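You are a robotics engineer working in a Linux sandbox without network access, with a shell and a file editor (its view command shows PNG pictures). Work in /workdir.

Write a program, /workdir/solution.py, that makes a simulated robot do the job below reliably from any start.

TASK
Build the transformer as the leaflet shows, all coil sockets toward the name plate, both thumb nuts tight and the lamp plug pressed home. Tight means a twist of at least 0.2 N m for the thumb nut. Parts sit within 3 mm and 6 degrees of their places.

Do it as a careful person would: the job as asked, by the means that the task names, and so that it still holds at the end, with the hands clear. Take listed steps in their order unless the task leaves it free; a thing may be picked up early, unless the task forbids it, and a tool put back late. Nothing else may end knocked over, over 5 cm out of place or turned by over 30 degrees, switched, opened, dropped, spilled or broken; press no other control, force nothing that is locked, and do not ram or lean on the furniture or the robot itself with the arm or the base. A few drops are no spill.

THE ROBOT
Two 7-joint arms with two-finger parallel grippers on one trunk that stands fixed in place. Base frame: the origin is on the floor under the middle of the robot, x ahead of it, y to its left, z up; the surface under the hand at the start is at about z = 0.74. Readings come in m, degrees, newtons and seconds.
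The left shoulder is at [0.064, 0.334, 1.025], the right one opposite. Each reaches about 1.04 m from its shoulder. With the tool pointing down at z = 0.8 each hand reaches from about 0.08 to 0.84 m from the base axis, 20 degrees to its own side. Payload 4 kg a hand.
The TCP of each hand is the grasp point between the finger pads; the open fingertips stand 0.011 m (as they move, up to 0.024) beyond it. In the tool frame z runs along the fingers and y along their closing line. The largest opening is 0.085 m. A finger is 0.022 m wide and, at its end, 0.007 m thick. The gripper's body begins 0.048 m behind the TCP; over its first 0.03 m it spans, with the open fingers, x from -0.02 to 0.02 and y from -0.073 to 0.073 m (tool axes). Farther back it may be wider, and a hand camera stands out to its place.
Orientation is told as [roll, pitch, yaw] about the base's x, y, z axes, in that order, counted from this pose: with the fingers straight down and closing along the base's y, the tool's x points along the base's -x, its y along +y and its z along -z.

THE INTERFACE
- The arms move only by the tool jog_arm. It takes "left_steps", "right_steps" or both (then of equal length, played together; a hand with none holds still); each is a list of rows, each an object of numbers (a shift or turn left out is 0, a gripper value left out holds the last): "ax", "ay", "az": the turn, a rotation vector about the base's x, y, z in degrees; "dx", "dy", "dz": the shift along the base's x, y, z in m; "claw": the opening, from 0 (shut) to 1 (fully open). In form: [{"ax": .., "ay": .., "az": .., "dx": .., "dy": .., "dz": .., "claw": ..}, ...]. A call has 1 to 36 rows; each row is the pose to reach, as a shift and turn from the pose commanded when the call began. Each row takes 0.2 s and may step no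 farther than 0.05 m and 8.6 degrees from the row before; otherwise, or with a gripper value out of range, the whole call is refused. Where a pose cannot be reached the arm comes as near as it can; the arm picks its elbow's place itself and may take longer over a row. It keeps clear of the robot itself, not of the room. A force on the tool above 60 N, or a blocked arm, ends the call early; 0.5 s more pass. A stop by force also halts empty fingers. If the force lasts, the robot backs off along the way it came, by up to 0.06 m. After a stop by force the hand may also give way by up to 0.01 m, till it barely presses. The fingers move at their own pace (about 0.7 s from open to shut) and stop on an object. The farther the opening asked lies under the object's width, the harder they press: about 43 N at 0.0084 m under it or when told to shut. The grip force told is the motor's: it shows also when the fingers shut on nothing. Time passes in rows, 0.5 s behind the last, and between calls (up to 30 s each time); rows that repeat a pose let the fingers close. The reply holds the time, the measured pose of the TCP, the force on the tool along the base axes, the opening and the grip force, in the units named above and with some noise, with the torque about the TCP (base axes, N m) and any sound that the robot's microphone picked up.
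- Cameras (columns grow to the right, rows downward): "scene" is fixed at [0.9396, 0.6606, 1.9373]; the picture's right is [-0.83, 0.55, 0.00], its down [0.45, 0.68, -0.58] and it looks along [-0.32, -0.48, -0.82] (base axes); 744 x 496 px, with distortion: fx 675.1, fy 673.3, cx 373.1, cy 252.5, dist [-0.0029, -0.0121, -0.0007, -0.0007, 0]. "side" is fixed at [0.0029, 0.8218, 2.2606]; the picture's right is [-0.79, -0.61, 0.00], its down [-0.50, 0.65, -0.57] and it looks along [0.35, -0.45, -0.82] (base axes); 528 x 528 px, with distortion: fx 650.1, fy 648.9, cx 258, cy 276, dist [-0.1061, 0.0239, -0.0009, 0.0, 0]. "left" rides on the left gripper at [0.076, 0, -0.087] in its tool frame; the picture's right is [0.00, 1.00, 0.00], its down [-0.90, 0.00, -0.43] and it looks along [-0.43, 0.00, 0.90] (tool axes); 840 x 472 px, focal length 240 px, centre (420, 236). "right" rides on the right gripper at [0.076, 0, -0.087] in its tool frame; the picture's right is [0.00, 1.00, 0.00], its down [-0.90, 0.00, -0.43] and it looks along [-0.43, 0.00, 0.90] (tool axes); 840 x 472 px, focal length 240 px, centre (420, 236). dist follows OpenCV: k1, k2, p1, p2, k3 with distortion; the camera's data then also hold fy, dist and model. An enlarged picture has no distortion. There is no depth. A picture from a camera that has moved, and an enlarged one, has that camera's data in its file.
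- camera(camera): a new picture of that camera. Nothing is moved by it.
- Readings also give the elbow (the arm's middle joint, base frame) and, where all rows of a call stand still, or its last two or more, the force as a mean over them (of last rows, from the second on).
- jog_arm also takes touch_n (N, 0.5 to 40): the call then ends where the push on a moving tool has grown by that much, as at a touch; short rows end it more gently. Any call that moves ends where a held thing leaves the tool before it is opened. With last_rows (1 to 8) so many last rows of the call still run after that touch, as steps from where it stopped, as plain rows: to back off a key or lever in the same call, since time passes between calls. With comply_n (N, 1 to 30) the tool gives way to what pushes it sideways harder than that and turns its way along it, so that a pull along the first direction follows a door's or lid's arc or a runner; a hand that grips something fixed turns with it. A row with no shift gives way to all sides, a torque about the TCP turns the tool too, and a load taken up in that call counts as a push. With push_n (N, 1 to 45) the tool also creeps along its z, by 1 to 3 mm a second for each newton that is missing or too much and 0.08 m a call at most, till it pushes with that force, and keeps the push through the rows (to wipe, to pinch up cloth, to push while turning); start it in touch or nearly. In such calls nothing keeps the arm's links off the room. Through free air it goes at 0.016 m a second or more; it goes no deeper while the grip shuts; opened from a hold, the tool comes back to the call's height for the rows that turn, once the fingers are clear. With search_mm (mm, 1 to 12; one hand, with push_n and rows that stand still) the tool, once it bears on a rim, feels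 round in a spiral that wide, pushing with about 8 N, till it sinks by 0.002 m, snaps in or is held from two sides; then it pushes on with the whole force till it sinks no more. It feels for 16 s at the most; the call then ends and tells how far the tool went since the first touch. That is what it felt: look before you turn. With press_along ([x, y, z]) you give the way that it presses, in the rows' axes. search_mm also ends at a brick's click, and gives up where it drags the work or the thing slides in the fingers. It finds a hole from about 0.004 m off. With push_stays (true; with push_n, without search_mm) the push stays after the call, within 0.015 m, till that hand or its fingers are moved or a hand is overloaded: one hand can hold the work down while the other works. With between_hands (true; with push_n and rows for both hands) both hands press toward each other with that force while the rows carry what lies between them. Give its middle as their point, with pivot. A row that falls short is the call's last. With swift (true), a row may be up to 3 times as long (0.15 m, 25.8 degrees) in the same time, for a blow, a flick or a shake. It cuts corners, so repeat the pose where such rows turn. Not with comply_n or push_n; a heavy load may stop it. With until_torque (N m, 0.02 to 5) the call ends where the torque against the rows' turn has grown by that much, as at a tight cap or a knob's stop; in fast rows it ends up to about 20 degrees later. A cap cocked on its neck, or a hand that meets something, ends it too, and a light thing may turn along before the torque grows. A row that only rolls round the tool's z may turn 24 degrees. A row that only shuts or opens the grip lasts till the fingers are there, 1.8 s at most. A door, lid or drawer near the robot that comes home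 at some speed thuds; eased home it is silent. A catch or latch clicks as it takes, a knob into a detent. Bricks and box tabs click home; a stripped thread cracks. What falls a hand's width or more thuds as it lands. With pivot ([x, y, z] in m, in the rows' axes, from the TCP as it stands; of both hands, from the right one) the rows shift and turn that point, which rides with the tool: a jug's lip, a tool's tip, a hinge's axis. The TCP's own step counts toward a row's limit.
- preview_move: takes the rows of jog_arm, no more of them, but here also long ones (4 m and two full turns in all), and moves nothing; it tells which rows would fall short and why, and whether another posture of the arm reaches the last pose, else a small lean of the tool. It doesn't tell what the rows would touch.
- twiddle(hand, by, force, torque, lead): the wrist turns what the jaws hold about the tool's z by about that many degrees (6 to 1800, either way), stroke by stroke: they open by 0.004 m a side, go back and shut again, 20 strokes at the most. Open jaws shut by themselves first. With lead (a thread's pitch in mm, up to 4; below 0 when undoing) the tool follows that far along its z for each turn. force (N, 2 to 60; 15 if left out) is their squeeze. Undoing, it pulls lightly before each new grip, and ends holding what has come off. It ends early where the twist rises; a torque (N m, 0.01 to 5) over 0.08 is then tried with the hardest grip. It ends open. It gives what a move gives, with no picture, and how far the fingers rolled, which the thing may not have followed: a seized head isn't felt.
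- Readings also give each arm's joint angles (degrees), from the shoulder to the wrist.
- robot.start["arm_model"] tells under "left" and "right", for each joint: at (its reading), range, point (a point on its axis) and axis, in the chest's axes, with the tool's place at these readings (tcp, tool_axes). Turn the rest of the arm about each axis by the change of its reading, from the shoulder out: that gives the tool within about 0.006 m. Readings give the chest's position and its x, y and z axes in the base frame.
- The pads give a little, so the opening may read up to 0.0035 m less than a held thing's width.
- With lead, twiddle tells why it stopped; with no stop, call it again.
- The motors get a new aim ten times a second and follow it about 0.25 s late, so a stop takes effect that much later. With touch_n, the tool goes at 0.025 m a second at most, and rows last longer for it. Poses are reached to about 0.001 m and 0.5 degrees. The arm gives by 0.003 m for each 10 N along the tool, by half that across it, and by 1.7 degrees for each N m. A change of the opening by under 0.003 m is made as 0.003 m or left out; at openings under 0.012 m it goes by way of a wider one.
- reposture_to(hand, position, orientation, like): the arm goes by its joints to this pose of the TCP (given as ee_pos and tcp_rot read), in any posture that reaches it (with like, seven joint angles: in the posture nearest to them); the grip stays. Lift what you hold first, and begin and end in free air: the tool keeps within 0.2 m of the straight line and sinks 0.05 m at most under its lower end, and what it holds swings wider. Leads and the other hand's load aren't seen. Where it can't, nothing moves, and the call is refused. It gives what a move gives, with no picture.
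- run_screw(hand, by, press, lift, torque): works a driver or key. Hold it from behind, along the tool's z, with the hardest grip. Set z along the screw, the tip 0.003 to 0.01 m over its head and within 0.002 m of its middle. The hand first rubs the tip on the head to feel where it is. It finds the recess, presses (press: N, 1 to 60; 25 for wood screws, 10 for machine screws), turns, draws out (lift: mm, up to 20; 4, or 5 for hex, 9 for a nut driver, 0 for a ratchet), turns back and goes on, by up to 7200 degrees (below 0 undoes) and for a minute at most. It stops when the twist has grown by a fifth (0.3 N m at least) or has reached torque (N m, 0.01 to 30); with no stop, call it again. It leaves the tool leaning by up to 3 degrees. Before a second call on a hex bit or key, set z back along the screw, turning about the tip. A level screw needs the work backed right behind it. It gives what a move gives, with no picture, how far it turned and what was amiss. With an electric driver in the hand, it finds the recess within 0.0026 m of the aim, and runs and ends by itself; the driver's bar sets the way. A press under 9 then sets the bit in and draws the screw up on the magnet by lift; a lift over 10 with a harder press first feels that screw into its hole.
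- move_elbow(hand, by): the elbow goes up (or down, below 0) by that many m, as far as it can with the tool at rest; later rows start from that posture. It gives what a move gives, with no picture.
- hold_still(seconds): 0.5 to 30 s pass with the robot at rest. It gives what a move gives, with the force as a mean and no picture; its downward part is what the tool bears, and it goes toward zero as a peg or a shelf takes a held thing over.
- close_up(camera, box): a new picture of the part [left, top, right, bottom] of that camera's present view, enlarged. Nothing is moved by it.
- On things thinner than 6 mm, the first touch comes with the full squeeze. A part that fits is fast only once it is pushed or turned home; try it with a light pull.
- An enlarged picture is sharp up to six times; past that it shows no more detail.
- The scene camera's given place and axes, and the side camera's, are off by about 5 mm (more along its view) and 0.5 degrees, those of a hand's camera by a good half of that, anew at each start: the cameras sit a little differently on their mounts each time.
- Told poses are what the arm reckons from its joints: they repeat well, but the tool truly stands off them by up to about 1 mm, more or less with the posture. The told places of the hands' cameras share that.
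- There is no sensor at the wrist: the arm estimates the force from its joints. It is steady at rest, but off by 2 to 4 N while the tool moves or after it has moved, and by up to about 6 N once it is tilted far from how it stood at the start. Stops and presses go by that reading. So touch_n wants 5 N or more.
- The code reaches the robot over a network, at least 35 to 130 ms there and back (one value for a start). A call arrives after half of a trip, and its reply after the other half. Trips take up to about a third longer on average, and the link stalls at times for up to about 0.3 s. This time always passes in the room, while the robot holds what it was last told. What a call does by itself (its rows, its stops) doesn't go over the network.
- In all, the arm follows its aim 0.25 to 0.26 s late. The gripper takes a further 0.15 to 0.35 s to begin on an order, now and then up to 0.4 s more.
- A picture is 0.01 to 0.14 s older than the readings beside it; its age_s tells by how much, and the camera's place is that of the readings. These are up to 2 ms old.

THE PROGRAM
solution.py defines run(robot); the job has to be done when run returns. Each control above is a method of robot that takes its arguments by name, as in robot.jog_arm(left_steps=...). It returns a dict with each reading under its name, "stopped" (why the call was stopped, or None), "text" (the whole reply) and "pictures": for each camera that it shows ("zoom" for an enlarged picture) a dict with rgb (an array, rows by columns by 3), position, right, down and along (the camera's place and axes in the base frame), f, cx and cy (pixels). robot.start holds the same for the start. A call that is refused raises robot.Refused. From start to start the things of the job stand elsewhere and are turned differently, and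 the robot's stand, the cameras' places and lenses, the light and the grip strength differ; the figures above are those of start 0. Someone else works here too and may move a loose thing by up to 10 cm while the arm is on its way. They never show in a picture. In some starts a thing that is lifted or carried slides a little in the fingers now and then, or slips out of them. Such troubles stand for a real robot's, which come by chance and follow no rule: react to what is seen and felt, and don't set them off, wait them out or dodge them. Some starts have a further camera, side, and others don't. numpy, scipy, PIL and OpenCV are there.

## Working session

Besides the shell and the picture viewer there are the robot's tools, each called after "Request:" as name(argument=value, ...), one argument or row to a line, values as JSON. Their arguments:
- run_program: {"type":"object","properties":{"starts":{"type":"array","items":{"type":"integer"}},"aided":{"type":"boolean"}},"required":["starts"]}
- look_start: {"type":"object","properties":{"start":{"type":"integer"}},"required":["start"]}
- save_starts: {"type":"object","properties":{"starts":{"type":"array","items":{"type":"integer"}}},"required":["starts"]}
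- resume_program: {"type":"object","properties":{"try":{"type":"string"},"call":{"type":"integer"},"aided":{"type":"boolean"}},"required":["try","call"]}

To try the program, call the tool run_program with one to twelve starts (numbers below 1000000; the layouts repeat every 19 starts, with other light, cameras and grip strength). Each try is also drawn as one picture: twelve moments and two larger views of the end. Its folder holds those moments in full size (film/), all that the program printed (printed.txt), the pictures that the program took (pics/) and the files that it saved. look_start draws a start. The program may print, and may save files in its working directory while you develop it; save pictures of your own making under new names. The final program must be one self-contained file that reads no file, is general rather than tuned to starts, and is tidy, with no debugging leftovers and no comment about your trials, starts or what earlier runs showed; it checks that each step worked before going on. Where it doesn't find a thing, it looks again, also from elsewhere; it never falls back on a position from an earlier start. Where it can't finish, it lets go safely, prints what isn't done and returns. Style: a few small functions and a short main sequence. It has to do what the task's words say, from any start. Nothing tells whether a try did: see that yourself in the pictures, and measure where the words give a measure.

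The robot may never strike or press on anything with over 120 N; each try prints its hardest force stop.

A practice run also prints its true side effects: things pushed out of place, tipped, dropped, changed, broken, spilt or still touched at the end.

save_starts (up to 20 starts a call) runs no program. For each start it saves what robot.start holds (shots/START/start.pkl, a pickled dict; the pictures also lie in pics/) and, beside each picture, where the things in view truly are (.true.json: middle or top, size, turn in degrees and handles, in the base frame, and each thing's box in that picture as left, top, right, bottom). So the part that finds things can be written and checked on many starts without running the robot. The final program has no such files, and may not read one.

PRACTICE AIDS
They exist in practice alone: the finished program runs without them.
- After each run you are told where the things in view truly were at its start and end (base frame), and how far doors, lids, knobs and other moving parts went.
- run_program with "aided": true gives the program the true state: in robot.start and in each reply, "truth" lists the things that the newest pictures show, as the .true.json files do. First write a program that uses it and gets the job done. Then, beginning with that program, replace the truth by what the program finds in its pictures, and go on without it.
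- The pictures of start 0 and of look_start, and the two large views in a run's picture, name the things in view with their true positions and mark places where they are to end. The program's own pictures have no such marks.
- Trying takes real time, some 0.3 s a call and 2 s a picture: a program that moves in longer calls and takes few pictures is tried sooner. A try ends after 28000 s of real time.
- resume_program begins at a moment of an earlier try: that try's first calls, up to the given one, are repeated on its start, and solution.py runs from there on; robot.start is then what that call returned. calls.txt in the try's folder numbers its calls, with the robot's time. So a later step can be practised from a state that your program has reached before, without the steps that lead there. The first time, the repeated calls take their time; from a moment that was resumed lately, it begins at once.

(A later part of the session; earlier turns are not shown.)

```bash
cd /workdir && cat src/1_geometry.py src/2_kit.py
```

```text
"""Builds the demountable transformer: core, three coils, yoke, clamp bar, two thumb nuts, lamp plug.

Things are found by colour in wide pictures of the hand cameras and measured by fitting their edges in
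enlarged ones. Poses are 4x4 matrices in m, angles are in degrees, shapes are given in mm.
"""
from collections import namedtuple
from functools import lru_cache
from itertools import product

import cv2
import numpy as np
from scipy.ndimage import maximum_filter1d, uniform_filter1d
from scipy.spatial.transform import Rotation

MM = 0.001
X, Y, Z = np.eye(3)


class Setback(Exception):
    """A step did not work out; it may be tried again."""


# ---------------------------------------------------------------- geometry

def frame(at=(0, 0, 0), turn=(0, 0, 0)):
    """A pose from a place and a rotation vector."""
    pose = np.eye(4)
    pose[:3, :3] = cv2.Rodrigues(np.radians(np.asarray(turn, float)))[0]
    pose[:3, 3] = at
    return pose


def inv(pose):
    return np.linalg.inv(pose)


def carry(pose, points):
    return np.asarray(points) @ pose[:3, :3].T + pose[:3, 3]


def raised(pose, by):
    return frame(by * Z) @ pose


def nudged(pose, by):
    """The pose shifted (mm) and turned about its own origin, both along the outer axes."""
    return frame(pose[:3, 3] + by[:3] * MM, by[3:6]) @ frame(-pose[:3, 3]) @ pose


def turn_of(pose):
    return Rotation.from_matrix(pose[:3, :3]).as_rotvec(degrees=True)


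def apart(a, b):
    """Distance and angle between two poses."""
    return np.linalg.norm(a[:3, 3] - b[:3, 3]), np.linalg.norm(turn_of(inv(a) @ b))


def unit(v):
    return v / np.maximum(np.linalg.norm(v, axis=-1, keepdims=True), 1e-12)


def wrap(angle):
    return (angle + 180) % 360 - 180


def heading(v):
    return np.degrees(np.arctan2(v[1], v[0]))


def box(x0, x1, y0, y1, z0, z1):
    """An upright prism: its outline counter-clockwise, its foot and its top."""
    (x0, x1), (y0, y1) = sorted((x0, x1)), sorted((y0, y1))
    return np.array([(x0, y0), (x1, y0), (x1, y1), (x0, y1)]) * MM, z0 * MM, z1 * MM


def rod(x, y, radius, z0, z1):
    angles = np.linspace(0, 2 * np.pi, 20, endpoint=False)
    return np.c_[x + radius * np.cos(angles), y + radius * np.sin(angles)] * MM, z0 * MM, z1 * MM


def prism_planes(outline, z0, z1):
    out = unit(np.roll(outline, -1, 0) - outline) @ [[0, -1], [1, 0]]
    return np.vstack([np.c_[out, np.zeros(len(out)), -(out * outline).sum(1)], [0, 0, -1, z0], [0, 0, 1, -z1]])


def prism_edges(outline, z0, z1, pitch):
    """Points along the edges of a prism, their directions, and the normals of their two faces."""
    normals, rows = prism_planes(outline, z0, z1)[:-2, :3], []
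    for i, (corner, after) in enumerate(zip(outline, np.roll(outline, -1, 0))):
        lines = [((*corner, z1), (*after, z1), Z)]
        if z1 > z0:
            lines += [((*corner, z0), (*after, z0), -Z), ((*corner, z0), (*corner, z1), normals[i - 1])]
        for a, b, other in lines:
            way = np.subtract(b, a)
            count = max(1, round(np.linalg.norm(way) / pitch))
            rows += [(a + way * (k + 0.5) / count, unit(way), normals[i], other) for k in range(count)]
    return np.array(rows).transpose(1, 0, 2)


class Shape:
    """Upright prisms: solids with crisp edges, flat marks on them, and bulk whose edges are too vague to fit.

    grain is the width (mm) of a pattern on its faces that must not be taken for edges.
    """

    def __init__(self, solids, marks=(), bulk=(), grain=0.4, pitch=1.5 * MM):
        prisms, self.grain = [*solids, *bulk], grain
        planes = [prism_planes(*prism) for prism in prisms]
        self.planes, self.firsts = np.vstack(planes), np.cumsum([0] + [len(p) for p in planes[:-1]])
        self.hulls = [np.array([(*c, z) for c in outline for z in (z0, z1)]) for outline, z0, z1 in prisms]
        self.skin = np.vstack(self.hulls + [prism_edges(*prism, 5 * MM)[0] for prism in prisms if len(prism[0]) < 9]
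                              + [np.linspace(h[0::2].mean(0), h[1::2].mean(0), 20) for h in self.hulls])
        self.low, self.high = self.skin.min(0), self.skin.max(0)
        self.middle, self.radius = (self.low + self.high) / 2, np.linalg.norm(self.high - self.low) / 2
        edges = [self.exposed(prism_edges(*prism, pitch)) for prism in solids]
        edges += [prism_edges(*mark, pitch) for mark in marks]
        self.points, self.tangents, self.side_a, self.side_b = np.hstack([np.zeros((4, 0, 3))] + edges)

    def exposed(self, edges):
        """Drops the edge points that lie flush with another prism or inside it."""
        points, _, a, b = edges
        filled = sum(self.distance(points + 0.2 * MM * side) < 0 for side in (a - b, b - a, a + b))
        return edges[:, (filled % 2 == 0) | ((a * b).sum(1) > 0.5) & (filled < 3)]

    def distance(self, points):
        heights = points @ self.planes[:, :3].T + self.planes[:, 3]
        return np.maximum.reduceat(heights, self.firsts, axis=1).min(1)

    def hides(self, points, eye):
        """Which points have this shape between them and the eye."""
        heights = points @ self.planes[:, :3].T + self.planes[:, 3] + 0.05 * MM
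        slopes = (eye - points) @ self.planes[:, :3].T + 1e-12
        enter = np.maximum.reduceat(np.where(slopes < 0, -heights / slopes, 0), self.firsts, axis=1)
        leave = np.minimum.reduceat(np.where(slopes > 0, -heights / slopes, 1), self.firsts, axis=1)
        return ((np.maximum(enter, 0) < leave) & (leave < 1)).any(1)

    def seen_from(self, eye):
        """The edge points in view; of a round wall only its outline counts."""
        rays = eye - self.points
        round_wall = (self.side_a * self.side_b).sum(1) > 0.5
        seen = ~round_wall | ((rays * self.side_a).sum(1) * (rays * self.side_b).sum(1) < 0)
        seen[seen] = ~self.hides(self.points[seen], eye)
        return seen


def clearance(shape, pose, things, table=0.0):
    """How near a shape comes to the table or any of the things (shape, pose), counted up to 0.04 m."""
    least = min(0.04, (shape.skin @ pose[2, :3]).min() + pose[2, 3] - table)
    for other, place in things:
        for a, b, between in ((shape, other, inv(place) @ pose), (other, shape, inv(pose) @ place)):
            middle = carry(between, a.middle)
            if np.linalg.norm(middle - np.clip(middle, b.low, b.high)) > a.radius + max(least, 0):
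                break
            points = carry(between, a.skin)
            points = points[((points > b.low - least) & (points < b.high + least)).all(1)]
            if len(points):
                least = min(least, b.distance(points).min())
    return least


# ---------------------------------------------------------------- the kit
# The base's origin is on the table between its studs, with the name plate toward -x. A part's axes
# are the base's when it is built in.

Kind = namedtuple("Kind", "shape colour rests twins pinches", defaults=((), ()))
Step = namedtuple("Step", "kind seat slide")
BOTH = (-1, 1)
LEVEL, HALF_TURN = frame(), frame(turn=180 * Z)


def pinch(x, y, z, axis, width):
    """Where the jaws can take a part: the middle between them, their closing line and their opening."""
    return np.array([x, y, z]) * MM, axis, width * MM


def coil(colour, height, front, marks=()):
    shape = Shape([box(-24, 24, -24, 24, z, z + 2.3) for z in (0, height - 2.3)] + [box(-front, -24, -24, 24, 0, height)],
                  [box(-10.75, 10.75, -10.75, 10.75, height, height), *marks], [box(-24, 21, -21, 21, 2.3, height - 2.3)])
    pinches = [pinch(12 - front / 2, 0, height / 2, X, 24 + front), pinch(-38 if marks else 0, 0, height / 2, Y, 48)]
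    return Kind(shape, colour, [LEVEL], [LEVEL], pinches)


def base_shape():
    solids, marks = [box(-61, 47, -99, 99, 0, 12)], [box(-60, -45.7, -60, 60, 12.2, 12.2)]
    for s in BOTH:
        solids += [box(t * 12.2, t * 22.8, s * 20.1, s * 55.7, 12, 32) for t in BOTH]
        solids += [box(-10.4, 10.4, s * 45.4, s * 55.7, 12, 32), rod(0, s * 82, 5.4, 12, 104), rod(0, s * 82, 2.85, 104, 125)]
        marks += [rod(0, s * 112, 4.5, 7.7, 7.7)]
    return Shape(solids, marks, [box(-12, 12, -123, 123, 0, 4)], pitch=2 * MM)


BASE = Kind(base_shape(), "grey", [LEVEL], [LEVEL])
HOLDER = Kind(Shape([box(-20, 20, -30, 30, 0, 20)]), "tan", [LEVEL], [LEVEL, HALF_TURN])
LEAFLET = Shape([], bulk=[(np.array([(-0.005, 0), (0.19, 0), (0.125, 0.275)]), -0.22, 0.22)])  # its z lies level
CORE = Kind(Shape([box(-10, 10, -45, 45, 0, 20)] + [box(-10, 10, s * 25, s * 45, 20, 72) for s in BOTH], grain=1.3),
            "dark", [LEVEL], [LEVEL, HALF_TURN], [pinch(0, 0, 16, X, 20)])
RED, GREEN = coil("red", 48, 31), coil("green", 24, 31)
YELLOW = coil("yellow", 24, 52, [rod(-40, s * 9.5, 4.3, 24.3, 24.3) for s in BOTH])
YOKE = Kind(Shape([box(-10, 10, -45, 45, 0, 20)], grain=1.3), "dark", [LEVEL], [LEVEL, HALF_TURN], [pinch(0, 0, 12, X, 20)])
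BAR = Kind(Shape([box(-11, 11, -95, 95, 0, 10)], [rod(0, s * 82, 3.85, 10, 10) for s in BOTH]),
           "light", [LEVEL], [LEVEL, HALF_TURN], [pinch(0, 0, 5, X, 22)])
NUT = Kind(Shape([rod(0, 0, 12.4, 4.2, 14)], [rod(0, 0, 3.4, 14, 14)], [rod(0, 0, 8, 0, 4.2)]), "dark", [LEVEL],
           [frame(turn=angle * Z) for angle in range(0, 360, 20)],
           [pinch(0, 0, 11, frame(turn=angle * Z)[:3, 0], 26) for angle in range(0, 180, 20)])
PLUG = Kind(Shape([box(-8.7, 8.7, -18.9, 18.9, 0, 20)] + [rod(0, s * 9.5, 1.9, -14.5, 0) for s in BOTH],
                  bulk=[rod(0, 0, 5.5, 20, 35)]),
            "light", [frame(turn=-90 * Y)], [LEVEL, HALF_TURN], [pinch(0, 0, 14, Y, 38)])

# In the leaflet's order: each part's seat (mm from the base's origin) and how far it slides home.
STEPS = {
    "core": Step(CORE, (0, 0, 12), 20),
    "red coil": Step(RED, (0, 35, 32), 52),
    "green coil": Step(GREEN, (0, -35, 32), 52),
    "yellow coil": Step(YELLOW, (0, -35, 56), 28),
    "yoke": Step(YOKE, (0, 0, 84), 0),
    "clamp bar": Step(BAR, (0, 0, 104), 22),
    "left nut": Step(NUT, (0, 82, 114), 12),
    "right nut": Step(NUT, (0, -82, 114), 12),
    "lamp plug": Step(PLUG, (-40, -35, 80), 15),
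}


def seat_of(name):
    return frame(np.array(STEPS[name].seat) * MM)


def lying(shape, rest, at, yaw):
    """The pose of a shape that rests on the table with its middle over a point of it."""
    centred = frame(turn=yaw * Z) @ rest @ frame(-shape.middle)
    return frame(at - carry(centred, shape.skin)[:, 2].min() * Z) @ centred


# ---------------------------------------------------------------- the hand, in its tool frame

OPEN = 0.085
DOWN = frame(turn=180 * Y)
CAMERA = frame((0.07635, 0, -0.08675), -25.55 * Y) @ frame(turn=90 * Z)
PAD_AXES = frame(turn=90 * X)
PAD_OUTLINE = np.array([(-11, -26.3), (11, -26.3), (11, 7), (9.8, 9.8), (7, 11), (-7, 11), (-9.8, 9.8), (-11, 7)]) * MM
PADS = Shape([(PAD_OUTLINE, 42.65 * MM, 49.25 * MM), (PAD_OUTLINE, -49.25 * MM, -42.65 * MM)], pitch=MM)


def tool(at, yaw=0.0, pitch=0.0):
    """A pose of the hand: fingers down, pitched about their closing line, then turned about the upright."""
    return frame(at, yaw * Z) @ frame(turn=pitch * Y) @ DOWN


def fingertip(gap):
    """How far the fingertips stand beyond the TCP; they swing forward as they close."""
    return np.sqrt(0.0575**2 - (gap / 2 - 0.0055)**2) - 0.033


@lru_cache(None)
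def hand_shape(gap_mm):
    tip, half = fingertip(gap_mm * MM) / MM, gap_mm / 2
    bulk = [box(-20, 20, -73, 73, -100, -48), box(-41, 41, -41, 41, -300, -100), box(-61, -30, -18, 18, -136, -88),
            box(40, 108, -16, 16, -135, -88), box(40, 92, -46, 46, -190, -140)]
    for s in BOTH:
        bulk += [box(-7, 7, s * half, s * (half + 7), tip - 4, tip), box(-11, 11, s * half, s * (half + 7), tip - 40, tip - 3),
                 box(-8, 8, s * (half + 6), s * (half + 15), tip - 42, tip - 6),
                 box(-17, 17, s * half, s * (half + 32), tip - 55, tip - 38),
                 box(-20, 20, s * min(half, 12), s * max(half + 32, 56), -50, tip - 53)]
    return Shape([], bulk=bulk)


def hand(gap):
    return hand_shape(round(min(gap, OPEN) / MM))
```

```bash
cd /workdir && cat src/3_vision.py
```

```text
# ---------------------------------------------------------------- measuring by edges

Sight = namedtuple("Sight", "view shape place covers")
TICK = 0.1


def camera_pose(picture):
    pose = frame(picture["position"])
    pose[:3, :3] = Rotation.from_matrix(np.c_[picture["right"], picture["down"], picture["along"]]).as_matrix()
    return pose


class View:
    """A picture of a hand's camera, with the true pose of that camera and of the hand."""

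    def __init__(self, picture, mount, gap):
        self.rgb, self.f = np.asarray(picture["rgb"], np.float32), picture["f"]
        self.centre = np.array([picture["cx"], picture["cy"]]) - 0.5
        self.hand = camera_pose(picture) @ inv(CAMERA)
        self.pose = self.hand @ mount
        self.fingers = (hand(gap), self.hand)
        shade = cv2.GaussianBlur(np.log(self.rgb + 25), (0, 0), 0.8)
        self.tone = 2 * shade - shade.mean(2, keepdims=True)

    def pixels(self, points):
        local = carry(inv(self.pose), points)
        return self.f * local[..., :2] / np.maximum(local[..., 2:], 0.01) + self.centre

    def on_level(self, pixels, z):
        """Where the rays through these pixels meet a level plane."""
        rays = np.concatenate([(pixels - self.centre) / self.f, np.ones_like(pixels[..., :1])], -1) @ self.pose[:3, :3].T
        return self.pose[:3, 3] + rays * (z - self.pose[2, 3]) / np.minimum(rays[..., 2:], -1e-3)


def trace(sight, x, reach):
    """For each edge point in view: how it moves across its edge with x (mm), and the picture's edges around it."""
    view, shape, place, covers = sight
    pose, eye = place(x), view.pose[:3, 3]
    seen = np.flatnonzero(shape.seen_from(carry(inv(pose), eye)))
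    for cover, at in covers:
        seen = seen[~cover.hides(carry(inv(at) @ pose, shape.points[seen]), carry(inv(at), eye))]
    spots = view.pixels(carry(pose, shape.points[seen]))
    inside = ((spots > 4) & (spots < np.array(view.rgb.shape[1::-1]) - 5)).all(1)
    points, tangents, spots = shape.points[seen[inside]], shape.tangents[seen[inside]], spots[inside]
    ticks = np.arange(-reach, reach + TICK / 2, TICK)
    if not len(points):
        return np.zeros((0, len(x))), np.zeros((0, len(ticks)))
    along = unit(view.pixels(carry(pose, points + 0.1 * MM * tangents)) - spots)
    across, scale = along @ [[0, -1], [1, 0]], view.f * MM / carry(inv(view.pose) @ pose, points)[:, 2:]
    slopes = np.array([((view.pixels(carry(place(x + 0.01 * e), points)) - spots) * across / scale).sum(1) / 0.01
                       for e in np.eye(len(x))]).T
    width = round(max(shape.grain, 1.5 / np.median(scale)) / TICK)
    offsets = (np.arange(len(ticks) + 2 * width - 1) - width + 0.5) * TICK - reach
    lines = spots[:, None] + (across * scale)[:, None] * offsets[:, None]
    profiles = sum(cv2.remap(view.tone, (lines + aside * (along * scale)[:, None]).astype(np.float32), None,
                             cv2.INTER_LINEAR, borderMode=cv2.BORDER_REPLICATE) for aside in (-0.5, 0, 0.5)) / 3
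    sums = np.pad(np.cumsum(profiles, 1), ((0, 0), (1, 0), (0, 0)))
    steps = np.linalg.norm(sums[:, 2 * width:] - 2 * sums[:, width:-width] + sums[:, :-2 * width], axis=2) / width
    peaks = steps == maximum_filter1d(steps, 2 * (width // 2) + 1, axis=1)
    peaks[:, [0, -1]] = False
    return slopes, peaks * steps**2 / (steps**2 + 0.15**2)


def gather(sights, x, reach):
    slopes, ridges = zip(*(trace(sight, x, reach) for sight in sights))
    return np.vstack(slopes), np.vstack(ridges)


def search(sights, x, spread):
    """The x near the given one that puts most edge points on edges of the pictures."""
    reach = 12
    slopes, ridges = gather(sights, x, reach)
    if len(slopes) < 20:
        return x
    keep = slice(None, None, 1 + len(slopes) // 350)
    slopes, ridges, random = slopes[keep], ridges[keep], np.random.default_rng(0)
    blur = int(np.clip(np.median(np.linalg.norm(slopes * spread, axis=1)) / 8, 0.2, 0.6) / TICK) * 2 + 1
    ridges = np.pad(uniform_filter1d(maximum_filter1d(ridges, blur, axis=1), blur, axis=1), ((0, 0), (1, 1)))
    tries = random.normal(size=(4000, len(x))) * spread
    for scatter in (0.25, 0.1, 0.04, 0):
        ticks = np.clip(np.rint((tries @ slopes.T + reach) / TICK).astype(int) + 1, 0, ridges.shape[1] - 1)
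        scores = ridges[np.arange(len(slopes)), ticks].mean(1) - 0.003 * ((tries / spread)**2).sum(1)
        best = tries[np.argsort(-scores)[:40]]
        tries = np.vstack([best, np.repeat(best, 25, 0) + random.normal(size=(1000, len(x))) * spread * scatter])
    return x + best[0]


def settle(sights, x, spread, slacks=(0.6, 0.4, 0.25, 0.2)):
    """Pulls the edge points onto the nearest edges; gives x and the share of the points that lie on one."""
    for slack in slacks:
        reach = round(3 * slack, 1)
        slopes, ridges = gather(sights, x, reach)
        if len(slopes) < 20:
            return x, 0.0
        ticks = np.arange(ridges.shape[1]) * TICK - reach
        pulls = ridges * np.exp(-0.5 * (ticks / slack)**2)
        weights = pulls.max(1) * 30 * len(sights) / len(slopes) / 0.1**2
        x = x + np.linalg.solve(slopes.T * weights @ slopes + np.diag(1 / spread**2),
                                slopes.T @ (weights * ticks[pulls.argmax(1)]) - x / spread**2)
    return x, ridges[:, abs(ticks) < 0.35].max(1).mean()


def fit(sights, spread):
    """Finds the x that lays the shapes' edges on the pictures', starting from 0 with this spread."""
    spread = np.asarray(spread, float)
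    x = search(sights, np.zeros(len(spread)), spread)
    return settle(sights, search(sights, x, np.minimum(spread, spread / 4 + 0.2)), spread)


def fit_pose(view, shape, pose, spread, covers=(), axes=LEVEL):
    """Fits a shape whose pose is given in these axes, free to shift (mm) along and turn about them by the spread."""
    def moved(x):
        return nudged(pose @ frame(shape.middle), x) @ frame(-shape.middle)

    x, quality = fit([Sight(view, shape, lambda x: axes @ moved(x), [view.fingers, *covers])], spread)
    return moved(x), quality


def best_fit(view, shape, guesses, spread, covers=()):
    return max((fit_pose(view, shape, guess, spread, covers) for guess in guesses), key=lambda result: result[1])


# ---------------------------------------------------------------- finding by colour

REGION = np.array([(0.03, 0, 0), (0.37, 0.53, 0)])  # middle and half size of the work area, from the base


def silhouette(view, things, corner=(0, 0), size=None):
    mask = np.zeros(view.rgb.shape[:2] if size is None else size, np.uint8)
    for shape, pose in things:
        for hull in shape.hulls:
            points = carry(pose, hull)
            if carry(inv(view.pose), points)[:, 2].min() > 0.01:
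                outline = cv2.convexHull(np.rint((view.pixels(points) - corner) * 16).astype(np.int32))
                cv2.fillConvexPoly(mask, outline, 1, shift=4)
    return mask


def grown(mask, pixels):
    return cv2.dilate(mask.astype(np.uint8), np.ones((2 * pixels + 1,) * 2, np.uint8)) > 0


def open_table(view, base, things):
    """The pixels that show the table round the base, with neither the fingers nor these things before it."""
    rows, columns = view.rgb.shape[:2]
    points = view.on_level(np.dstack(np.mgrid[1.5:rows:4, 1.5:columns:4][::-1]), base[2, 3])
    shut = (abs(points - base[:3, 3] - REGION[0]) > REGION[1])[..., :2].any(2)
    for shape, pose in [view.fingers, *things]:
        shut |= shape.hides(carry(inv(pose), points.reshape(-1, 3)), carry(inv(pose), view.pose[:3, 3])).reshape(shut.shape)
    return ~grown(cv2.resize(shut.astype(np.uint8), (columns, rows), interpolation=cv2.INTER_NEAREST), 3)


def colour_masks(view, area):
    """Sorts the pixels of an area by colour; midway between the blue mat and the wood counts as neutral."""
    shade = np.log(cv2.GaussianBlur(view.rgb, (0, 0), 0.7) + 3)
    table = shade[area & (abs(shade @ [-0.5, 1, -0.5]) < 0.15)]
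    warmth = table @ [1, 0, -1]
    cold, warm = np.percentile(warmth, [5, 85])
    shade -= (np.median(table[warmth < cold + 0.15], 0) + np.median(table[abs(warmth - warm) < 0.15], 0)) / 2
    warmth, green, light = shade @ [1, 0, -1], shade @ [-0.5, 1, -0.5], shade.mean(2)
    neutral, copper = (warmth > -0.25) & (warmth < 0.22) & (abs(green) < 0.15), (warmth > 0.95) & (green < 0.15)
    masks = {"red": (warmth > 0.4) & (green < -0.2), "green": (warmth < 0.3) & (green > 0.2),
             "yellow": (warmth > 0.6) & (green > 0.2), "light": neutral & (light > 0.12),
             "tan": (warmth > 0.58) & (warmth < 1.1) & (abs(green - 0.06) < 0.1) & (light > -0.6),
             "grey": (warmth > -0.3) & (warmth < 0.22) & (abs(green) < 0.15),
             "dark": neutral & (light < 0.05) | (light < -0.55) & (abs(warmth - 0.25) < 0.5) & (abs(green) < 0.15)}
    for colour in ("red", "green", "yellow"):
        masks[colour] |= copper & grown(masks[colour], 12)
    return {colour: cv2.morphologyEx((mask & area).astype(np.uint8), cv2.MORPH_OPEN, np.ones((3, 3)))
            for colour, mask in masks.items()}


def match_outline(view, mask, blob, shape, pose):
    """Slides a shape's silhouette over a blob; gives how well it is filled and ringed by other colours, and where."""
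    middle = carry(pose, shape.middle)
    spots = view.pixels(carry(pose, np.vstack(shape.hulls)))
    corner = np.floor(spots.min(0)) - 5
    size = (np.ceil(spots.max(0)) + 6 - corner).astype(int)
    inner = silhouette(view, [(shape, pose)], corner, size[::-1]) > 0
    inner &= ~grown(~inner, 1) | (np.indices(inner.shape).sum(0) % 2 == 0)
    ring = grown(inner, 4) & ~grown(inner, 1)
    low = blob[:2] - size // 2
    window = cv2.getRectSubPix(mask, tuple((blob[2:4] + size).tolist()), tuple((low + (blob[2:4] + size - 1) / 2).tolist()))
    _, score, _, best = cv2.minMaxLoc(cv2.matchTemplate(window, np.float32(inner / inner.sum() - ring / ring.sum()), cv2.TM_CCORR))
    return score, frame(view.on_level(view.pixels(middle) + low + best - corner, middle[2]) - middle) @ pose


def spot(view, mask, kind, table):
    """The poses (score, pose) at which a thing of this kind would explain a blob of its colour."""
    shape, found = kind.shape, []
    _, _, blobs, centres = cv2.connectedComponentsWithStats(mask)
    mask = np.pad(mask[1:-1, 1:-1], 1).astype(np.float32)
    yaws = np.arange(0, 360 / max(1, len(kind.twins)), 7.5 if len(kind.twins) < 3 else 90)
    for blob, centre in zip(blobs[1:], centres[1:]):
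        for rest in kind.rests:
            at = view.on_level(centre, lying(shape, rest, table * Z, 0)[2] @ [*shape.middle, 1]) * [1, 1, 0] + table * Z
            if 0.3 < blob[4] / max(1, silhouette(view, [(shape, lying(shape, rest, at, 0))]).sum()) < 8:
                found.append(max((match_outline(view, mask, blob, shape, lying(shape, rest, at, yaw)) for yaw in yaws),
                                 key=lambda match: match[0]))
    return found


def agreement(looks, kind, pose):
    """How well a thing at this pose is filled by its colour and ringed by others, in all these pictures."""
    counts = np.zeros(4)
    for view, area, masks in looks:
        inner = silhouette(view, [(kind.shape, pose)]) > 0
        parts = inner & area, grown(inner, 4) & ~grown(inner, 1) & area
        counts += [masks[kind.colour][part].sum() for part in parts] + [part.sum() for part in parts]
    return counts[0] / (counts[2] + 30) - counts[1] / (counts[3] + 30)


def sheet_foot(view, mask, table):
    """The length and the pose of the edge that a large light sheet turns to the robot."""
    outlines = cv2.findContours(mask, cv2.RETR_EXTERNAL, cv2.CHAIN_APPROX_SIMPLE)[0]
    sheets = cv2.drawContours(np.zeros_like(mask), outlines, -1, 1, cv2.FILLED)
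    sheets = cv2.findNonZero(cv2.morphologyEx(sheets, cv2.MORPH_OPEN, np.ones((25, 25))))
    if sheets is None:
        return 0, None
    corners = view.on_level(cv2.convexHull(sheets)[:, 0].astype(float), table)
    lines = [frame(a, (heading(b - a) - 90) * Z) for a, b in zip(corners, np.roll(corners, -1, 0))]
    line = max(lines, key=lambda line: line[0, 0] > 0.9 and np.ptp(along_foot(line, corners)))
    ends = along_foot(line, corners)
    return np.ptp(ends) * (line[0, 0] > 0.9), line @ frame((ends.min() + ends.max()) / 2 * Y, 90 * X)


def along_foot(line, corners):
    local = carry(inv(line), corners)
    return local[local[:, 0] < 0.012, 1]
```

```bash
cd /workdir && cat src/4_arm.py src/5_bench.py
```

```text
# ---------------------------------------------------------------- the arms

UPPER_ARM, FOREARM, WRIST = 0.421, 0.314, 0.3095
SPAN = UPPER_ARM + FOREARM - 0.006
TABLE = 0.74


class Arm:
    def __init__(self, robot, name, side):
        self.robot, self.name, self.side, self.state = robot, name, side, robot.start
        self.shoulder = np.add(robot.start["chest position"], robot.start["arm_model"][name]["point"][1])
        self.wide = robot.start["pictures"][name]
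        self.bias = (camera_pose(self.wide) @ inv(CAMERA))[:3, 3] - self.read("ee_pos")
        self.mount = CAMERA
        self.base = frame((0.6, 0, TABLE))  # where this arm reckons the transformer's base; at first only where to look
        self.home = tool((0.3, 0.5 * side, TABLE + 0.31), 180)

    def read(self, key):
        return np.array(self.state[f"{self.name}_{key}"], float)

    @property
    def pose(self):
        turn = Rotation.from_euler("xyz", self.read("tcp_rot"), degrees=True).as_rotvec(degrees=True)
        return frame(self.read("ee_pos") + self.bias, turn) @ DOWN

    @property
    def gap(self):
        return float(self.read("finger_gap"))

    def grips(self, width):
        return self.read("finger_force") > 8 and -0.004 < self.gap - width < 0.002

    def to_wrist(self, pose):
        return carry(pose, -WRIST * Z) - self.shoulder

    def posture(self, pose):
        """The joint angles for a pose, with the elbow up."""
        line = self.to_wrist(pose)
        span = np.clip(np.linalg.norm(line), 0.2, SPAN)
        elbow = np.arccos((span**2 - UPPER_ARM**2 - FOREARM**2) / (2 * UPPER_ARM * FOREARM))
        lift, elbow = np.degrees([np.arccos(unit(line)[2]) - np.arcsin(FOREARM * np.sin(elbow) / span), elbow])
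        wrist = inv(frame(turn=heading(line) * Z) @ frame(turn=(lift + elbow) * Y)) @ pose
        roll, bend, spin = heading(wrist[:2, 2]), np.degrees(np.arccos(wrist[2, 2])), -heading(wrist[2, :2])
        return np.array([-self.side * heading(line), lift, 0, elbow, self.side * roll, bend, self.side * spin])

    def reaches(self, pose):
        roll, bend, spin = abs(self.posture(pose)[4:])
        return 0.28 < np.linalg.norm(self.to_wrist(pose)) < SPAN and roll < 110 and 15 < bend < 112 and spin < 168

    def drawn_in(self, pose):
        """The pose, moved level toward the shoulder as far as needed to be within reach."""
        line = self.to_wrist(pose)
        excess = np.linalg.norm(line[:2]) - np.sqrt(SPAN**2 - line[2]**2)
        return frame(-max(excess, 0) * unit(line * [1, 1, 0])) @ pose

    def line(self, start, goal, step=0.04):
        """Poses on the straight way to the goal, turning the way round that the wrist can take."""
        ends = []
        for pose in (start, goal):
            yaw, outward = heading(pose[:, 1]) - 90, heading(self.to_wrist(pose))
            lean = turn_of(inv(tool(pose[:3, 3], yaw)) @ pose)
            ends.append(np.r_[pose[:3, 3], outward + wrap(yaw + 180 - outward) - 180, lean])
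        change = ends[1] - ends[0]
        if abs(wrap(change[3])) < 20:
            change[3] = wrap(change[3])
        count = int(max(np.linalg.norm(change[:3]) / step, np.linalg.norm(change[3:]) / 7.5)) + 1
        between = ends[0] + np.outer(np.arange(1, count + 1) / count, change)
        return [tool(p[:3], p[3]) @ frame(turn=p[4:]) for p in between]

    def arch(self, start, goal, height):
        """Poses up to a height, across and down to the goal."""
        corners = [start] + [raised(pose, max(0, height - pose[2, 3])) for pose in (start, goal)] + [goal]
        return [self.drawn_in(pose) for a, b in zip(corners, corners[1:]) for pose in self.line(a, b, 0.03)]

    def call(self, control, **arguments):
        self.state = getattr(self.robot, control)(**arguments)
        return self.state["stopped"]

    def play(self, poses, gap=None, **options):
        """Plays poses as rows; tells why the robot stopped, if it did."""
        for first in range(0, len(poses), 22):
            start, rows = poses[first - 1] if first else self.pose, []
            for pose in poses[first:first + 22]:
                move = np.r_[pose[:3, 3] - start[:3, 3], turn_of(pose @ inv(start))]
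                rows.append(dict(zip(("dx", "dy", "dz", "ax", "ay", "az"), move.tolist())))
                if gap is not None:
                    rows[-1]["claw"] = float(np.clip(gap / OPEN, 0, 1))
            if self.call("jog_arm", **{self.name + "_steps": rows}, **options):
                break
        return self.state["stopped"]

    def follow(self, poses, gap=None):
        """Goes through free air and makes sure that it got there."""
        stopped = self.play(poses + poses[-1:] * 3, gap)
        distance, angle = apart(self.pose, poses[-1])
        if stopped or distance > 0.006 or angle > 2.5:
            raise Setback(f"the {self.name} hand didn't get through: {stopped or 'it fell short'}")

    def go(self, goal, step=0.03):
        self.follow(self.line(self.pose, goal, step))

    def set_gap(self, gap):
        self.play([self.pose] * 4, gap)

    def straighten(self, goal):
        """Goes to a pose high in free air by the joints, so as to arrive with the elbow up."""
        angles = Rotation.from_matrix((goal @ DOWN)[:3, :3]).as_euler("xyz", degrees=True)
        self.call("reposture_to", hand=self.name, position=(goal[:3, 3] - self.bias).tolist(),
                  orientation=angles.tolist(), like=self.posture(goal).tolist())

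    def look(self, points=None):
        """A picture of this hand's camera, enlarged on these points if there are any."""
        if points is None:
            return View(self.robot.camera(camera=self.name)["pictures"][self.name], self.mount, self.gap)
        wide, local = self.wide, carry(inv(self.pose @ self.mount), points)
        size = np.array(wide["rgb"].shape[1::-1])
        spots = np.clip(wide["f"] * local[:, :2] / np.maximum(local[:, 2:], 0.01) + [wide["cx"], wide["cy"]], 0, size)
        half = size / 2 * np.clip(((np.ptp(spots, axis=0) + 30) / size).max(), 1 / 6, 0.8)
        middle = np.clip((spots.min(0) + spots.max(0)) / 2, half, size - half)
        reply = self.robot.close_up(camera=self.name, box=[int(edge) for edge in (*middle - half, *middle + half)])
        return View(reply["pictures"]["zoom"], self.mount, self.gap)


# ---------------------------------------------------------------- the bench

ON_TABLE = (4, 4, 0.3, 0.1, 0.1, 5)


class Bench:
    """What is known of the table: what is built on the base, and where the other things lie."""

    def __init__(self, robot):
        self.arms = [Arm(robot, "left", 1), Arm(robot, "right", -1)]
        self.built = {}  # poses in the base's axes
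        self.loose = {}
        self.leaflet = self.holder = None
        self.held = None  # the name and the grasp of the part in a hand

    def standing(self, arm):
        """The base and what is built on it."""
        return [(BASE.shape, arm.base)] + [(STEPS[name].kind.shape, arm.base @ pose) for name, pose in self.built.items()]

    def things(self, arm, without=None):
        others = [(LEAFLET, self.leaflet), (HOLDER.shape, self.holder)]
        others += [(STEPS[name].kind.shape, pose) for name, pose in self.loose.items() if name != without]
        return self.standing(arm) + [(shape, pose) for shape, pose in others if pose is not None]

    def travel(self, arm, goal, gap=None, load=()):
        """Takes the hand, with the (shape, pose in the hand) that it holds, over everything on the way."""
        for other in self.arms:
            if other is not arm and apart(other.pose, other.home)[0] > 0.02:
                other.follow(self.route(other, other.home, OPEN, ()), OPEN)
        arm.follow(self.route(arm, arm.drawn_in(goal), gap or arm.gap, load), gap)

    def route(self, arm, goal, gap, load):
        start, things, table = arm.pose, self.things(arm), arm.base[2, 3]

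        def room(pose):
            return min(clearance(shape, pose @ hold, things, table) for shape, hold in [(hand(gap), LEVEL), *load])

        needed = min(0.02 if load else 0.03, room(start), room(goal)) - 0.002
        for height in np.arange(min(start[2, 3], goal[2, 3]), table + 0.4, 0.02):
            path = arm.arch(start, goal, height)
            if all(room(pose) > needed for pose in path[::-1]):
                return path
        raise Setback(f"the {arm.name} hand has no free way")


def colour_looks(views, base, things):
    areas = [open_table(view, base, things) for view in views]
    return [(view, area, colour_masks(view, area)) for view, area in zip(views, areas) if area.sum() > 5000]


def sightings(looks, kind, table):
    """The places where a thing of this kind may lie, each with a score of up to 1."""
    return [((score + agreement(looks, kind, pose)) / 2, pose)
            for view, _, masks in looks for score, pose in spot(view, masks[kind.colour], kind, table)]


def overlook(bench, arm, aside=0.17):
    """Wide pictures of the near and the far half of the table on this arm's side."""
    views = []
    for ahead, pitch in ((0.46, 0), (0.66, 15)):
        bench.travel(arm, tool((ahead, aside * arm.side, arm.base[2, 3] + 0.3), 180, pitch), OPEN)
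        views.append(arm.look())
    return views


def find_base(bench, arm, views):
    table = arm.base[2, 3]
    feet = [sheet_foot(view, masks["light"], table) for view, _, masks in colour_looks(views, arm.base, [])]
    length, leaflet = max(feet, key=lambda foot: foot[0])
    if length > (0.15 if bench.leaflet is None else 0.39):
        bench.leaflet = leaflet
    found = sightings(colour_looks(views, arm.base, bench.things(arm)[1:]), BASE, table)
    score, pose = max(found, key=lambda sighting: sighting[0], default=(0, None))
    if score < 0.55:
        raise Setback("the base isn't seen")
    arm.base = pose


def calibrate(bench, arm):
    """Measures how the camera sits on the hand and where the base is, from the finger pads and the base."""
    shots = []
    for yaw in (90, -90):
        bench.travel(arm, tool(arm.base[:3, 3] + (-0.03, 0, 0.2), yaw), OPEN)
        shots += [(arm.look(carry(arm.pose @ PAD_AXES, PADS.skin)), PADS), (arm.look(carry(arm.base, BASE.shape.skin)), BASE.shape)]

    def sight(view, shape):
        def place(x):
            pose = view.hand @ PAD_AXES if shape is PADS else nudged(arm.base, x[6:])
            return view.pose @ inv(view.hand @ nudged(arm.mount, x[:6])) @ pose

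        view.pose = view.hand @ arm.mount
        return Sight(view, shape, place, [] if shape is PADS else [view.fingers])

    def refine(some, spread):
        x, quality = fit([sight(*shot) for shot in some], spread)
        arm.mount, arm.base = nudged(arm.mount, x[:6]), nudged(arm.base, x[6:])
        return quality

    refine(shots[::2], (4, 4, 4, 0.3, 0.3, 0.3) + (0.01,) * 6)
    arm.base = fit_pose(sight(*shots[1]).view, BASE.shape, arm.base, (7, 7, 2, 0.1, 0.1, 4))[0]
    if refine(shots, (1, 1, 1, 0.4, 0.4, 0.4, 2, 2, 2, 0.1, 0.1, 0.6)) < 0.3:
        raise Setback("the base can't be measured")


def find_parts(bench, arm, views):
    """Shares out what the pictures show among the parts that are not yet built in, and the lamp's holder."""
    table, found = arm.base[2, 3], {}
    looks = colour_looks(views, arm.base, bench.standing(arm) + [(LEAFLET, bench.leaflet)] * (bench.leaflet is not None))
    kinds = {name: step.kind for name, step in STEPS.items() if name not in bench.built} | {"holder": HOLDER}
    offers = [(score, name, pose) for name, kind in kinds.items() for score, pose in sightings(looks, kind, table)]
    for score, name, pose in sorted(offers, key=lambda offer: -offer[0]):
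        taken = [(kinds[other].shape, place) for other, place in found.items()]
        if score > 0.4 and name not in found and clearance(kinds[name].shape, pose, taken) > 0:
            found[name] = pose
    if "right nut" in found and "left nut" in found:
        found["right nut"], found["left nut"] = sorted((found["left nut"], found["right nut"]), key=lambda pose: pose[1, 3])
    bench.holder = found.pop("holder", bench.holder)
    bench.loose = found


def look_again(bench, aside):
    arms = sorted(bench.arms, key=lambda arm: -apart(arm.pose, arm.home)[0])
    find_parts(bench, arms[0], [view for arm in arms for view in overlook(bench, arm, aside)])


def base_as_seen(bench, arm, view, covers):
    """The base's pose by this picture of it and of what is built on it."""
    things = bench.standing(arm)

    def sight(shape, pose):
        others = [view.fingers, *covers] + [thing for thing in things if thing[0] is not shape]
        return Sight(view, shape, lambda x: nudged(arm.base, x) @ inv(arm.base) @ pose, others)

    return nudged(arm.base, fit([sight(*thing) for thing in things], (0.6, 0.6, 0.4, 0.08, 0.08, 0.15))[0])


def take_stock(bench):
    """Finds the base, sets both cameras by it, and finds the parts."""
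    views = []
    for arm in bench.arms:
        arm.straighten(arm.home)
    for arm in bench.arms:
        own = overlook(bench, arm)
        find_base(bench, arm, own)
        calibrate(bench, arm)
        for view in own:
            view.pose = view.hand @ arm.mount
        views += own
    find_parts(bench, arm, views)
```

```bash
cd /workdir && cat src/6_plan.py src/7_work.py
```

```text
# ---------------------------------------------------------------- choosing grasps

Grasp = namedtuple("Grasp", "arm pose hold width")  # the hand's pose, and the part's pose in the hand
BITE = 0.008  # how far the fingertips reach past a pinch
# Styles of grasp: the pitch about the closing line, the lean out of the pads' plane, and the least height of the
# fingers over the table. The greater height clears the base's plate.
SQUARE = [(pitch, 0, 0.002) for pitch in (0, 10, -10, 20, -20, 30, -30, 45, -45, 60, -60)] + [(0, 0, 0.0135)]
LEANING = [(pitch, lean, floor) for pitch, _, floor in SQUARE for lean in (0, 8, -8, 16, -16)]


def grasps(bench, name, pose, styles):
    """The ways within reach to take a part that lies at this pose, the plainest first."""
    kind, found = STEPS[name].kind, []
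    top = carry(pose, kind.shape.skin)[:, 2].max()
    for arm, (point, axis, width), turn in product(bench.arms, kind.pinches, (90, -90)):
        line, table = pose[:3, :3] @ axis, arm.base[2, 3]
        for pitch, lean, floor in styles if abs(line[2]) < 0.3 else ():
            square, leant = (tool(carry(pose, point), heading(line) + turn, pitch) @ frame(turn=angle * X)
                             @ frame((BITE - fingertip(width)) * Z) for angle in (0, lean))
            lift = max(0, floor - clearance(hand(width), leant, [], table))
            at = raised(leant, lift)
            if lift < floor + 0.006 and top > table + floor + 0.003 and arm.reaches(at) and arm.reaches(raised(at, 0.03)):
                way, angle = apart(arm.pose, at)
                cost = abs(pitch) / 20 + abs(lean) / 4 + floor * 100 + (width != kind.pinches[0][2]) + way + angle / 500
                found.append((cost, Grasp(arm, at, inv(raised(square, lift)) @ pose, width)))
    return [grasp for _, grasp in sorted(found, key=lambda entry: entry[0])]


def opening(bench, name, grasp, part, at):
    """How wide the hand can open round a part and on its way down to it; None if there is no room."""
    things = bench.things(grasp.arm, name) + [(STEPS[name].kind.shape, part)]
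    for gap in (min(OPEN, grasp.width + 0.018), grasp.width + 0.008):
        if all(clearance(hand(gap), raised(at, up), things) > (gap - grasp.width) / 8 for up in (0, 0.015, 0.04)):
            return gap


def can_put(bench, name, grasp, goal, slide=0):
    at = goal @ inv(grasp.hold)
    return (at[2, 2] < -0.45 and grasp.arm.reaches(at) and grasp.arm.reaches(raised(at, slide * MM + 0.015))
            and clearance(hand(grasp.width), at, [], grasp.arm.base[2, 3]) > 0.001 and opening(bench, name, grasp, goal, at))


def seat_for(bench, name, grasp):
    """The part's pose in its seat, turned so that this grasp can put it there; None if it can't."""
    step, arm = STEPS[name], grasp.arm
    seats = [arm.base @ seat_of(name) @ twin for twin in step.kind.twins]
    for seat in sorted(seats, key=lambda seat: abs(arm.posture(seat @ inv(grasp.hold))[6])):
        if (step.kind is not NUT or grasp.hold[2, 2] < -0.995) and can_put(bench, name, grasp, seat, step.slide):
            return seat


def direct_plan(bench, name, pose):
    for grasp in grasps(bench, name, pose, SQUARE):
        seat = seat_for(bench, name, grasp)
        if seat is not None and opening(bench, name, grasp, pose, grasp.pose):
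            return grasp, seat


def stages(bench, name):
    """Poses on free spots before the base in which a part may be laid down, the nearest first."""
    base, kind = bench.arms[0].base, STEPS[name].kind
    shape = kind.shape
    post = Shape([], bulk=[rod(0, 0, np.hypot(*(shape.high - shape.low)[:2]) / 2 / MM, 0, 60)])
    offsets = sorted(product(np.arange(-0.25, 0.01, 0.04), np.arange(-0.32, 0.33, 0.04)), key=lambda offset: np.hypot(*offset))
    places = [base[:3, 3] + (*offset, 0) for offset in offsets]
    places = [at for at in places if clearance(post, frame(at), bench.things(bench.arms[0], name)) > 0.025]
    return [lying(shape, rest, at, yaw) for rest in kind.rests for at in places[:12:2] for yaw in range(0, 360, 45)]


def plan(bench, name):
    """How to take a part and where to: its seat, or else a free spot from which it can be taken there."""
    pose = bench.loose[name]
    direct = direct_plan(bench, name, pose)
    if direct:
        return direct
    spots = stages(bench, name)
    leads_on = lru_cache(None)(lambda index: direct_plan(bench, name, spots[index]))
    for grasp in grasps(bench, name, pose, LEANING):
        if opening(bench, name, grasp, pose, grasp.pose):
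            for index, stage in enumerate(spots):
                if can_put(bench, name, grasp, stage) and leads_on(index):
                    return grasp, stage
    raise Setback(f"the {name} can't be taken as it lies")


# ---------------------------------------------------------------- handling parts

IN_HAND = (2, 0.3, 2, 0.4, 4, 0.4)
GOOD_FIT = 0.3


def inspect(bench, arm, name):
    """Measures a loose part from close by."""
    shape, pose = STEPS[name].kind.shape, bench.loose[name]
    view = arm.look(carry(pose, shape.middle + 1.3 * (shape.skin - shape.middle)))
    about = frame(carry(pose, shape.middle))
    guesses = [about @ frame(turn=yaw * Z) @ inv(about) @ pose for yaw in (0, 90, 180, 270)]
    pose, quality = best_fit(view, shape, guesses, ON_TABLE, bench.things(arm, name))
    if quality < GOOD_FIT:
        raise Setback(f"the {name} isn't where it was")
    bench.loose[name] = pose


def lower(arm, goal, slow=0.005):
    """Brings the hand down till it is at the goal or touches something; tells by how much it is still too high."""
    near = raised(goal, min(slow, max(0, arm.pose[2, 3] - goal[2, 3])))
    arm.play(arm.line(arm.pose, near, 0.005) + arm.line(near, goal, 0.0015) + [goal] * 2, touch_n=8)
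    return arm.pose[2, 3] - goal[2, 3]


def rise(arm, by):
    arm.follow([arm.drawn_in(pose) for pose in arm.line(arm.pose, raised(arm.pose, by), 0.01)])


def measure_hold(name, grasp, view, spread=IN_HAND):
    """How the part sits in the fingers."""
    hold, quality = fit_pose(view, STEPS[name].kind.shape, grasp.hold, spread, axes=view.hand)
    if quality < GOOD_FIT:
        raise Setback(f"the {name} isn't seen in the fingers")
    return grasp._replace(hold=hold)


def pick(bench, name):
    """Takes a part from the table; gives the grasp and the pose that it is to be put in."""
    grasp, goal = plan(bench, name)
    for _ in range(3):
        watcher = grasp
        bench.travel(grasp.arm, raised(grasp.pose, 0.07), OPEN)
        inspect(bench, grasp.arm, name)
        grasp, goal = plan(bench, name)
        if grasp.arm is watcher.arm and apart(grasp.pose, watcher.pose)[1] < 30:
            break
    arm, pose = grasp.arm, bench.loose[name]
    bench.travel(arm, raised(grasp.pose, 0.035), opening(bench, name, grasp, pose, grasp.pose))
    if lower(arm, grasp.pose) > 0.002:
        raise Setback(f"the fingers met something on the way to the {name}")
    arm.set_gap(grasp.width - 0.011)
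    if not arm.grips(grasp.width):
        raise Setback(f"the fingers didn't close on the {name}")
    grasp = measure_hold(name, grasp, arm.look(carry(pose, STEPS[name].kind.shape.skin)))
    bench.held = name, grasp
    del bench.loose[name]
    rise(arm, 0.025)
    return grasp, goal


def release(bench, arm):
    arm.set_gap(min(OPEN, arm.gap + 0.009))
    bench.held = None
    rise(arm, 0.05)


def lay_down(bench, name, grasp, goal):
    """Puts the held part on the table."""
    arm, at = grasp.arm, goal @ inv(grasp.hold)
    bench.travel(arm, raised(at, 0.025), load=[(STEPS[name].kind.shape, grasp.hold)])
    lower(arm, raised(at, -0.001))
    release(bench, arm)
    bench.loose[name] = goal


def aim(bench, name, grasp, seat):
    """Looks at the held part over its seat; gives the grasp as it is now and the seat as it is seen from here."""
    arm, shape = grasp.arm, STEPS[name].kind.shape
    view = arm.look(np.vstack([carry(arm.pose @ grasp.hold, shape.skin), carry(seat, shape.middle + 0.05 * np.r_[np.eye(3), -np.eye(3)])]))
    grasp = measure_hold(name, grasp, view)
    bench.held = name, grasp
    return grasp, base_as_seen(bench, arm, view, [(shape, view.hand @ grasp.hold)]) @ inv(arm.base) @ seat


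def hover(bench, name, grasp, seat):
    """Brings the held part just over the way into its seat; gives the hand's pose with the part home."""
    arm, step = grasp.arm, STEPS[name]
    bench.travel(arm, raised(seat @ inv(grasp.hold), step.slide * MM + 0.03), load=[(step.kind.shape, grasp.hold)])
    grasp, seen = aim(bench, name, grasp, seat)
    at = seen @ inv(grasp.hold)
    arm.go(raised(at, step.slide * MM + 0.006), 0.008)
    return at


def insert(bench, name, grasp, seat):
    """Slides the held part into its seat."""
    arm, slide = grasp.arm, STEPS[name].slide * MM
    for _ in range(3):
        at = hover(bench, name, bench.held[1], seat)
        if lower(arm, raised(at, max(slide - 0.005, 0)), 0.01) < 0.002 and lower(arm, raised(at, -0.001)) < 0.0025:
            return release(bench, arm)
        rise(arm, at[2, 3] + slide + 0.02 - arm.pose[2, 3])
    raise Setback(f"the {name} doesn't go into its place")


def confirm(bench, arm, name, seat):
    """Makes sure by eye that a part is in its seat."""
    shape = STEPS[name].kind.shape
    arm.set_gap(OPEN)
    view = arm.look(carry(seat, np.vstack([shape.skin, shape.middle + 0.05 * np.r_[np.eye(3), -np.eye(3)]])))
    pose, quality = fit_pose(view, shape, seat, (1, 1, 1, 0.5, 0.5, 2), bench.standing(arm))
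    off = inv(seat) @ arm.base @ inv(base_as_seen(bench, arm, view, [(shape, pose)])) @ pose
    distance, angle = apart(LEVEL, off)
    if quality < GOOD_FIT or distance > 0.0025 or angle > 5:
        raise Setback(f"the {name} isn't seen in its place")
    bench.built[name] = inv(arm.base) @ seat @ off


def build_in(bench, name):
    while name not in bench.built:
        if name not in bench.loose:
            raise Setback(f"the {name} isn't seen")
        grasp, goal = pick(bench, name)
        if goal[2, 3] < grasp.arm.base[2, 3] + 0.011:
            lay_down(bench, name, grasp, goal)
        else:
            insert(bench, name, grasp, goal)
            confirm(bench, grasp.arm, name, goal)


def free_hands(bench):
    """Lays down what a hand still holds, and takes the hand up from where it is."""
    if bench.held and bench.held[1].arm.grips(bench.held[1].width):
        name, grasp = bench.held
        lay_down(bench, name, grasp, next(stage for stage in stages(bench, name) if can_put(bench, name, grasp, stage)))
    for arm in bench.arms:
        if apart(arm.pose, arm.home)[0] > 0.02:
            release(bench, arm)


def persist(bench, name):
    """Builds a part in; after a setback it frees the hands, looks the table over and begins anew."""
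    for aside in (0.17, 0.06, 0.28) * 2:
        try:
            return build_in(bench, name)
        except Setback as setback:
            print(f"{name}: {setback}")
            free_hands(bench)
            look_again(bench, aside)
    build_in(bench, name)
```

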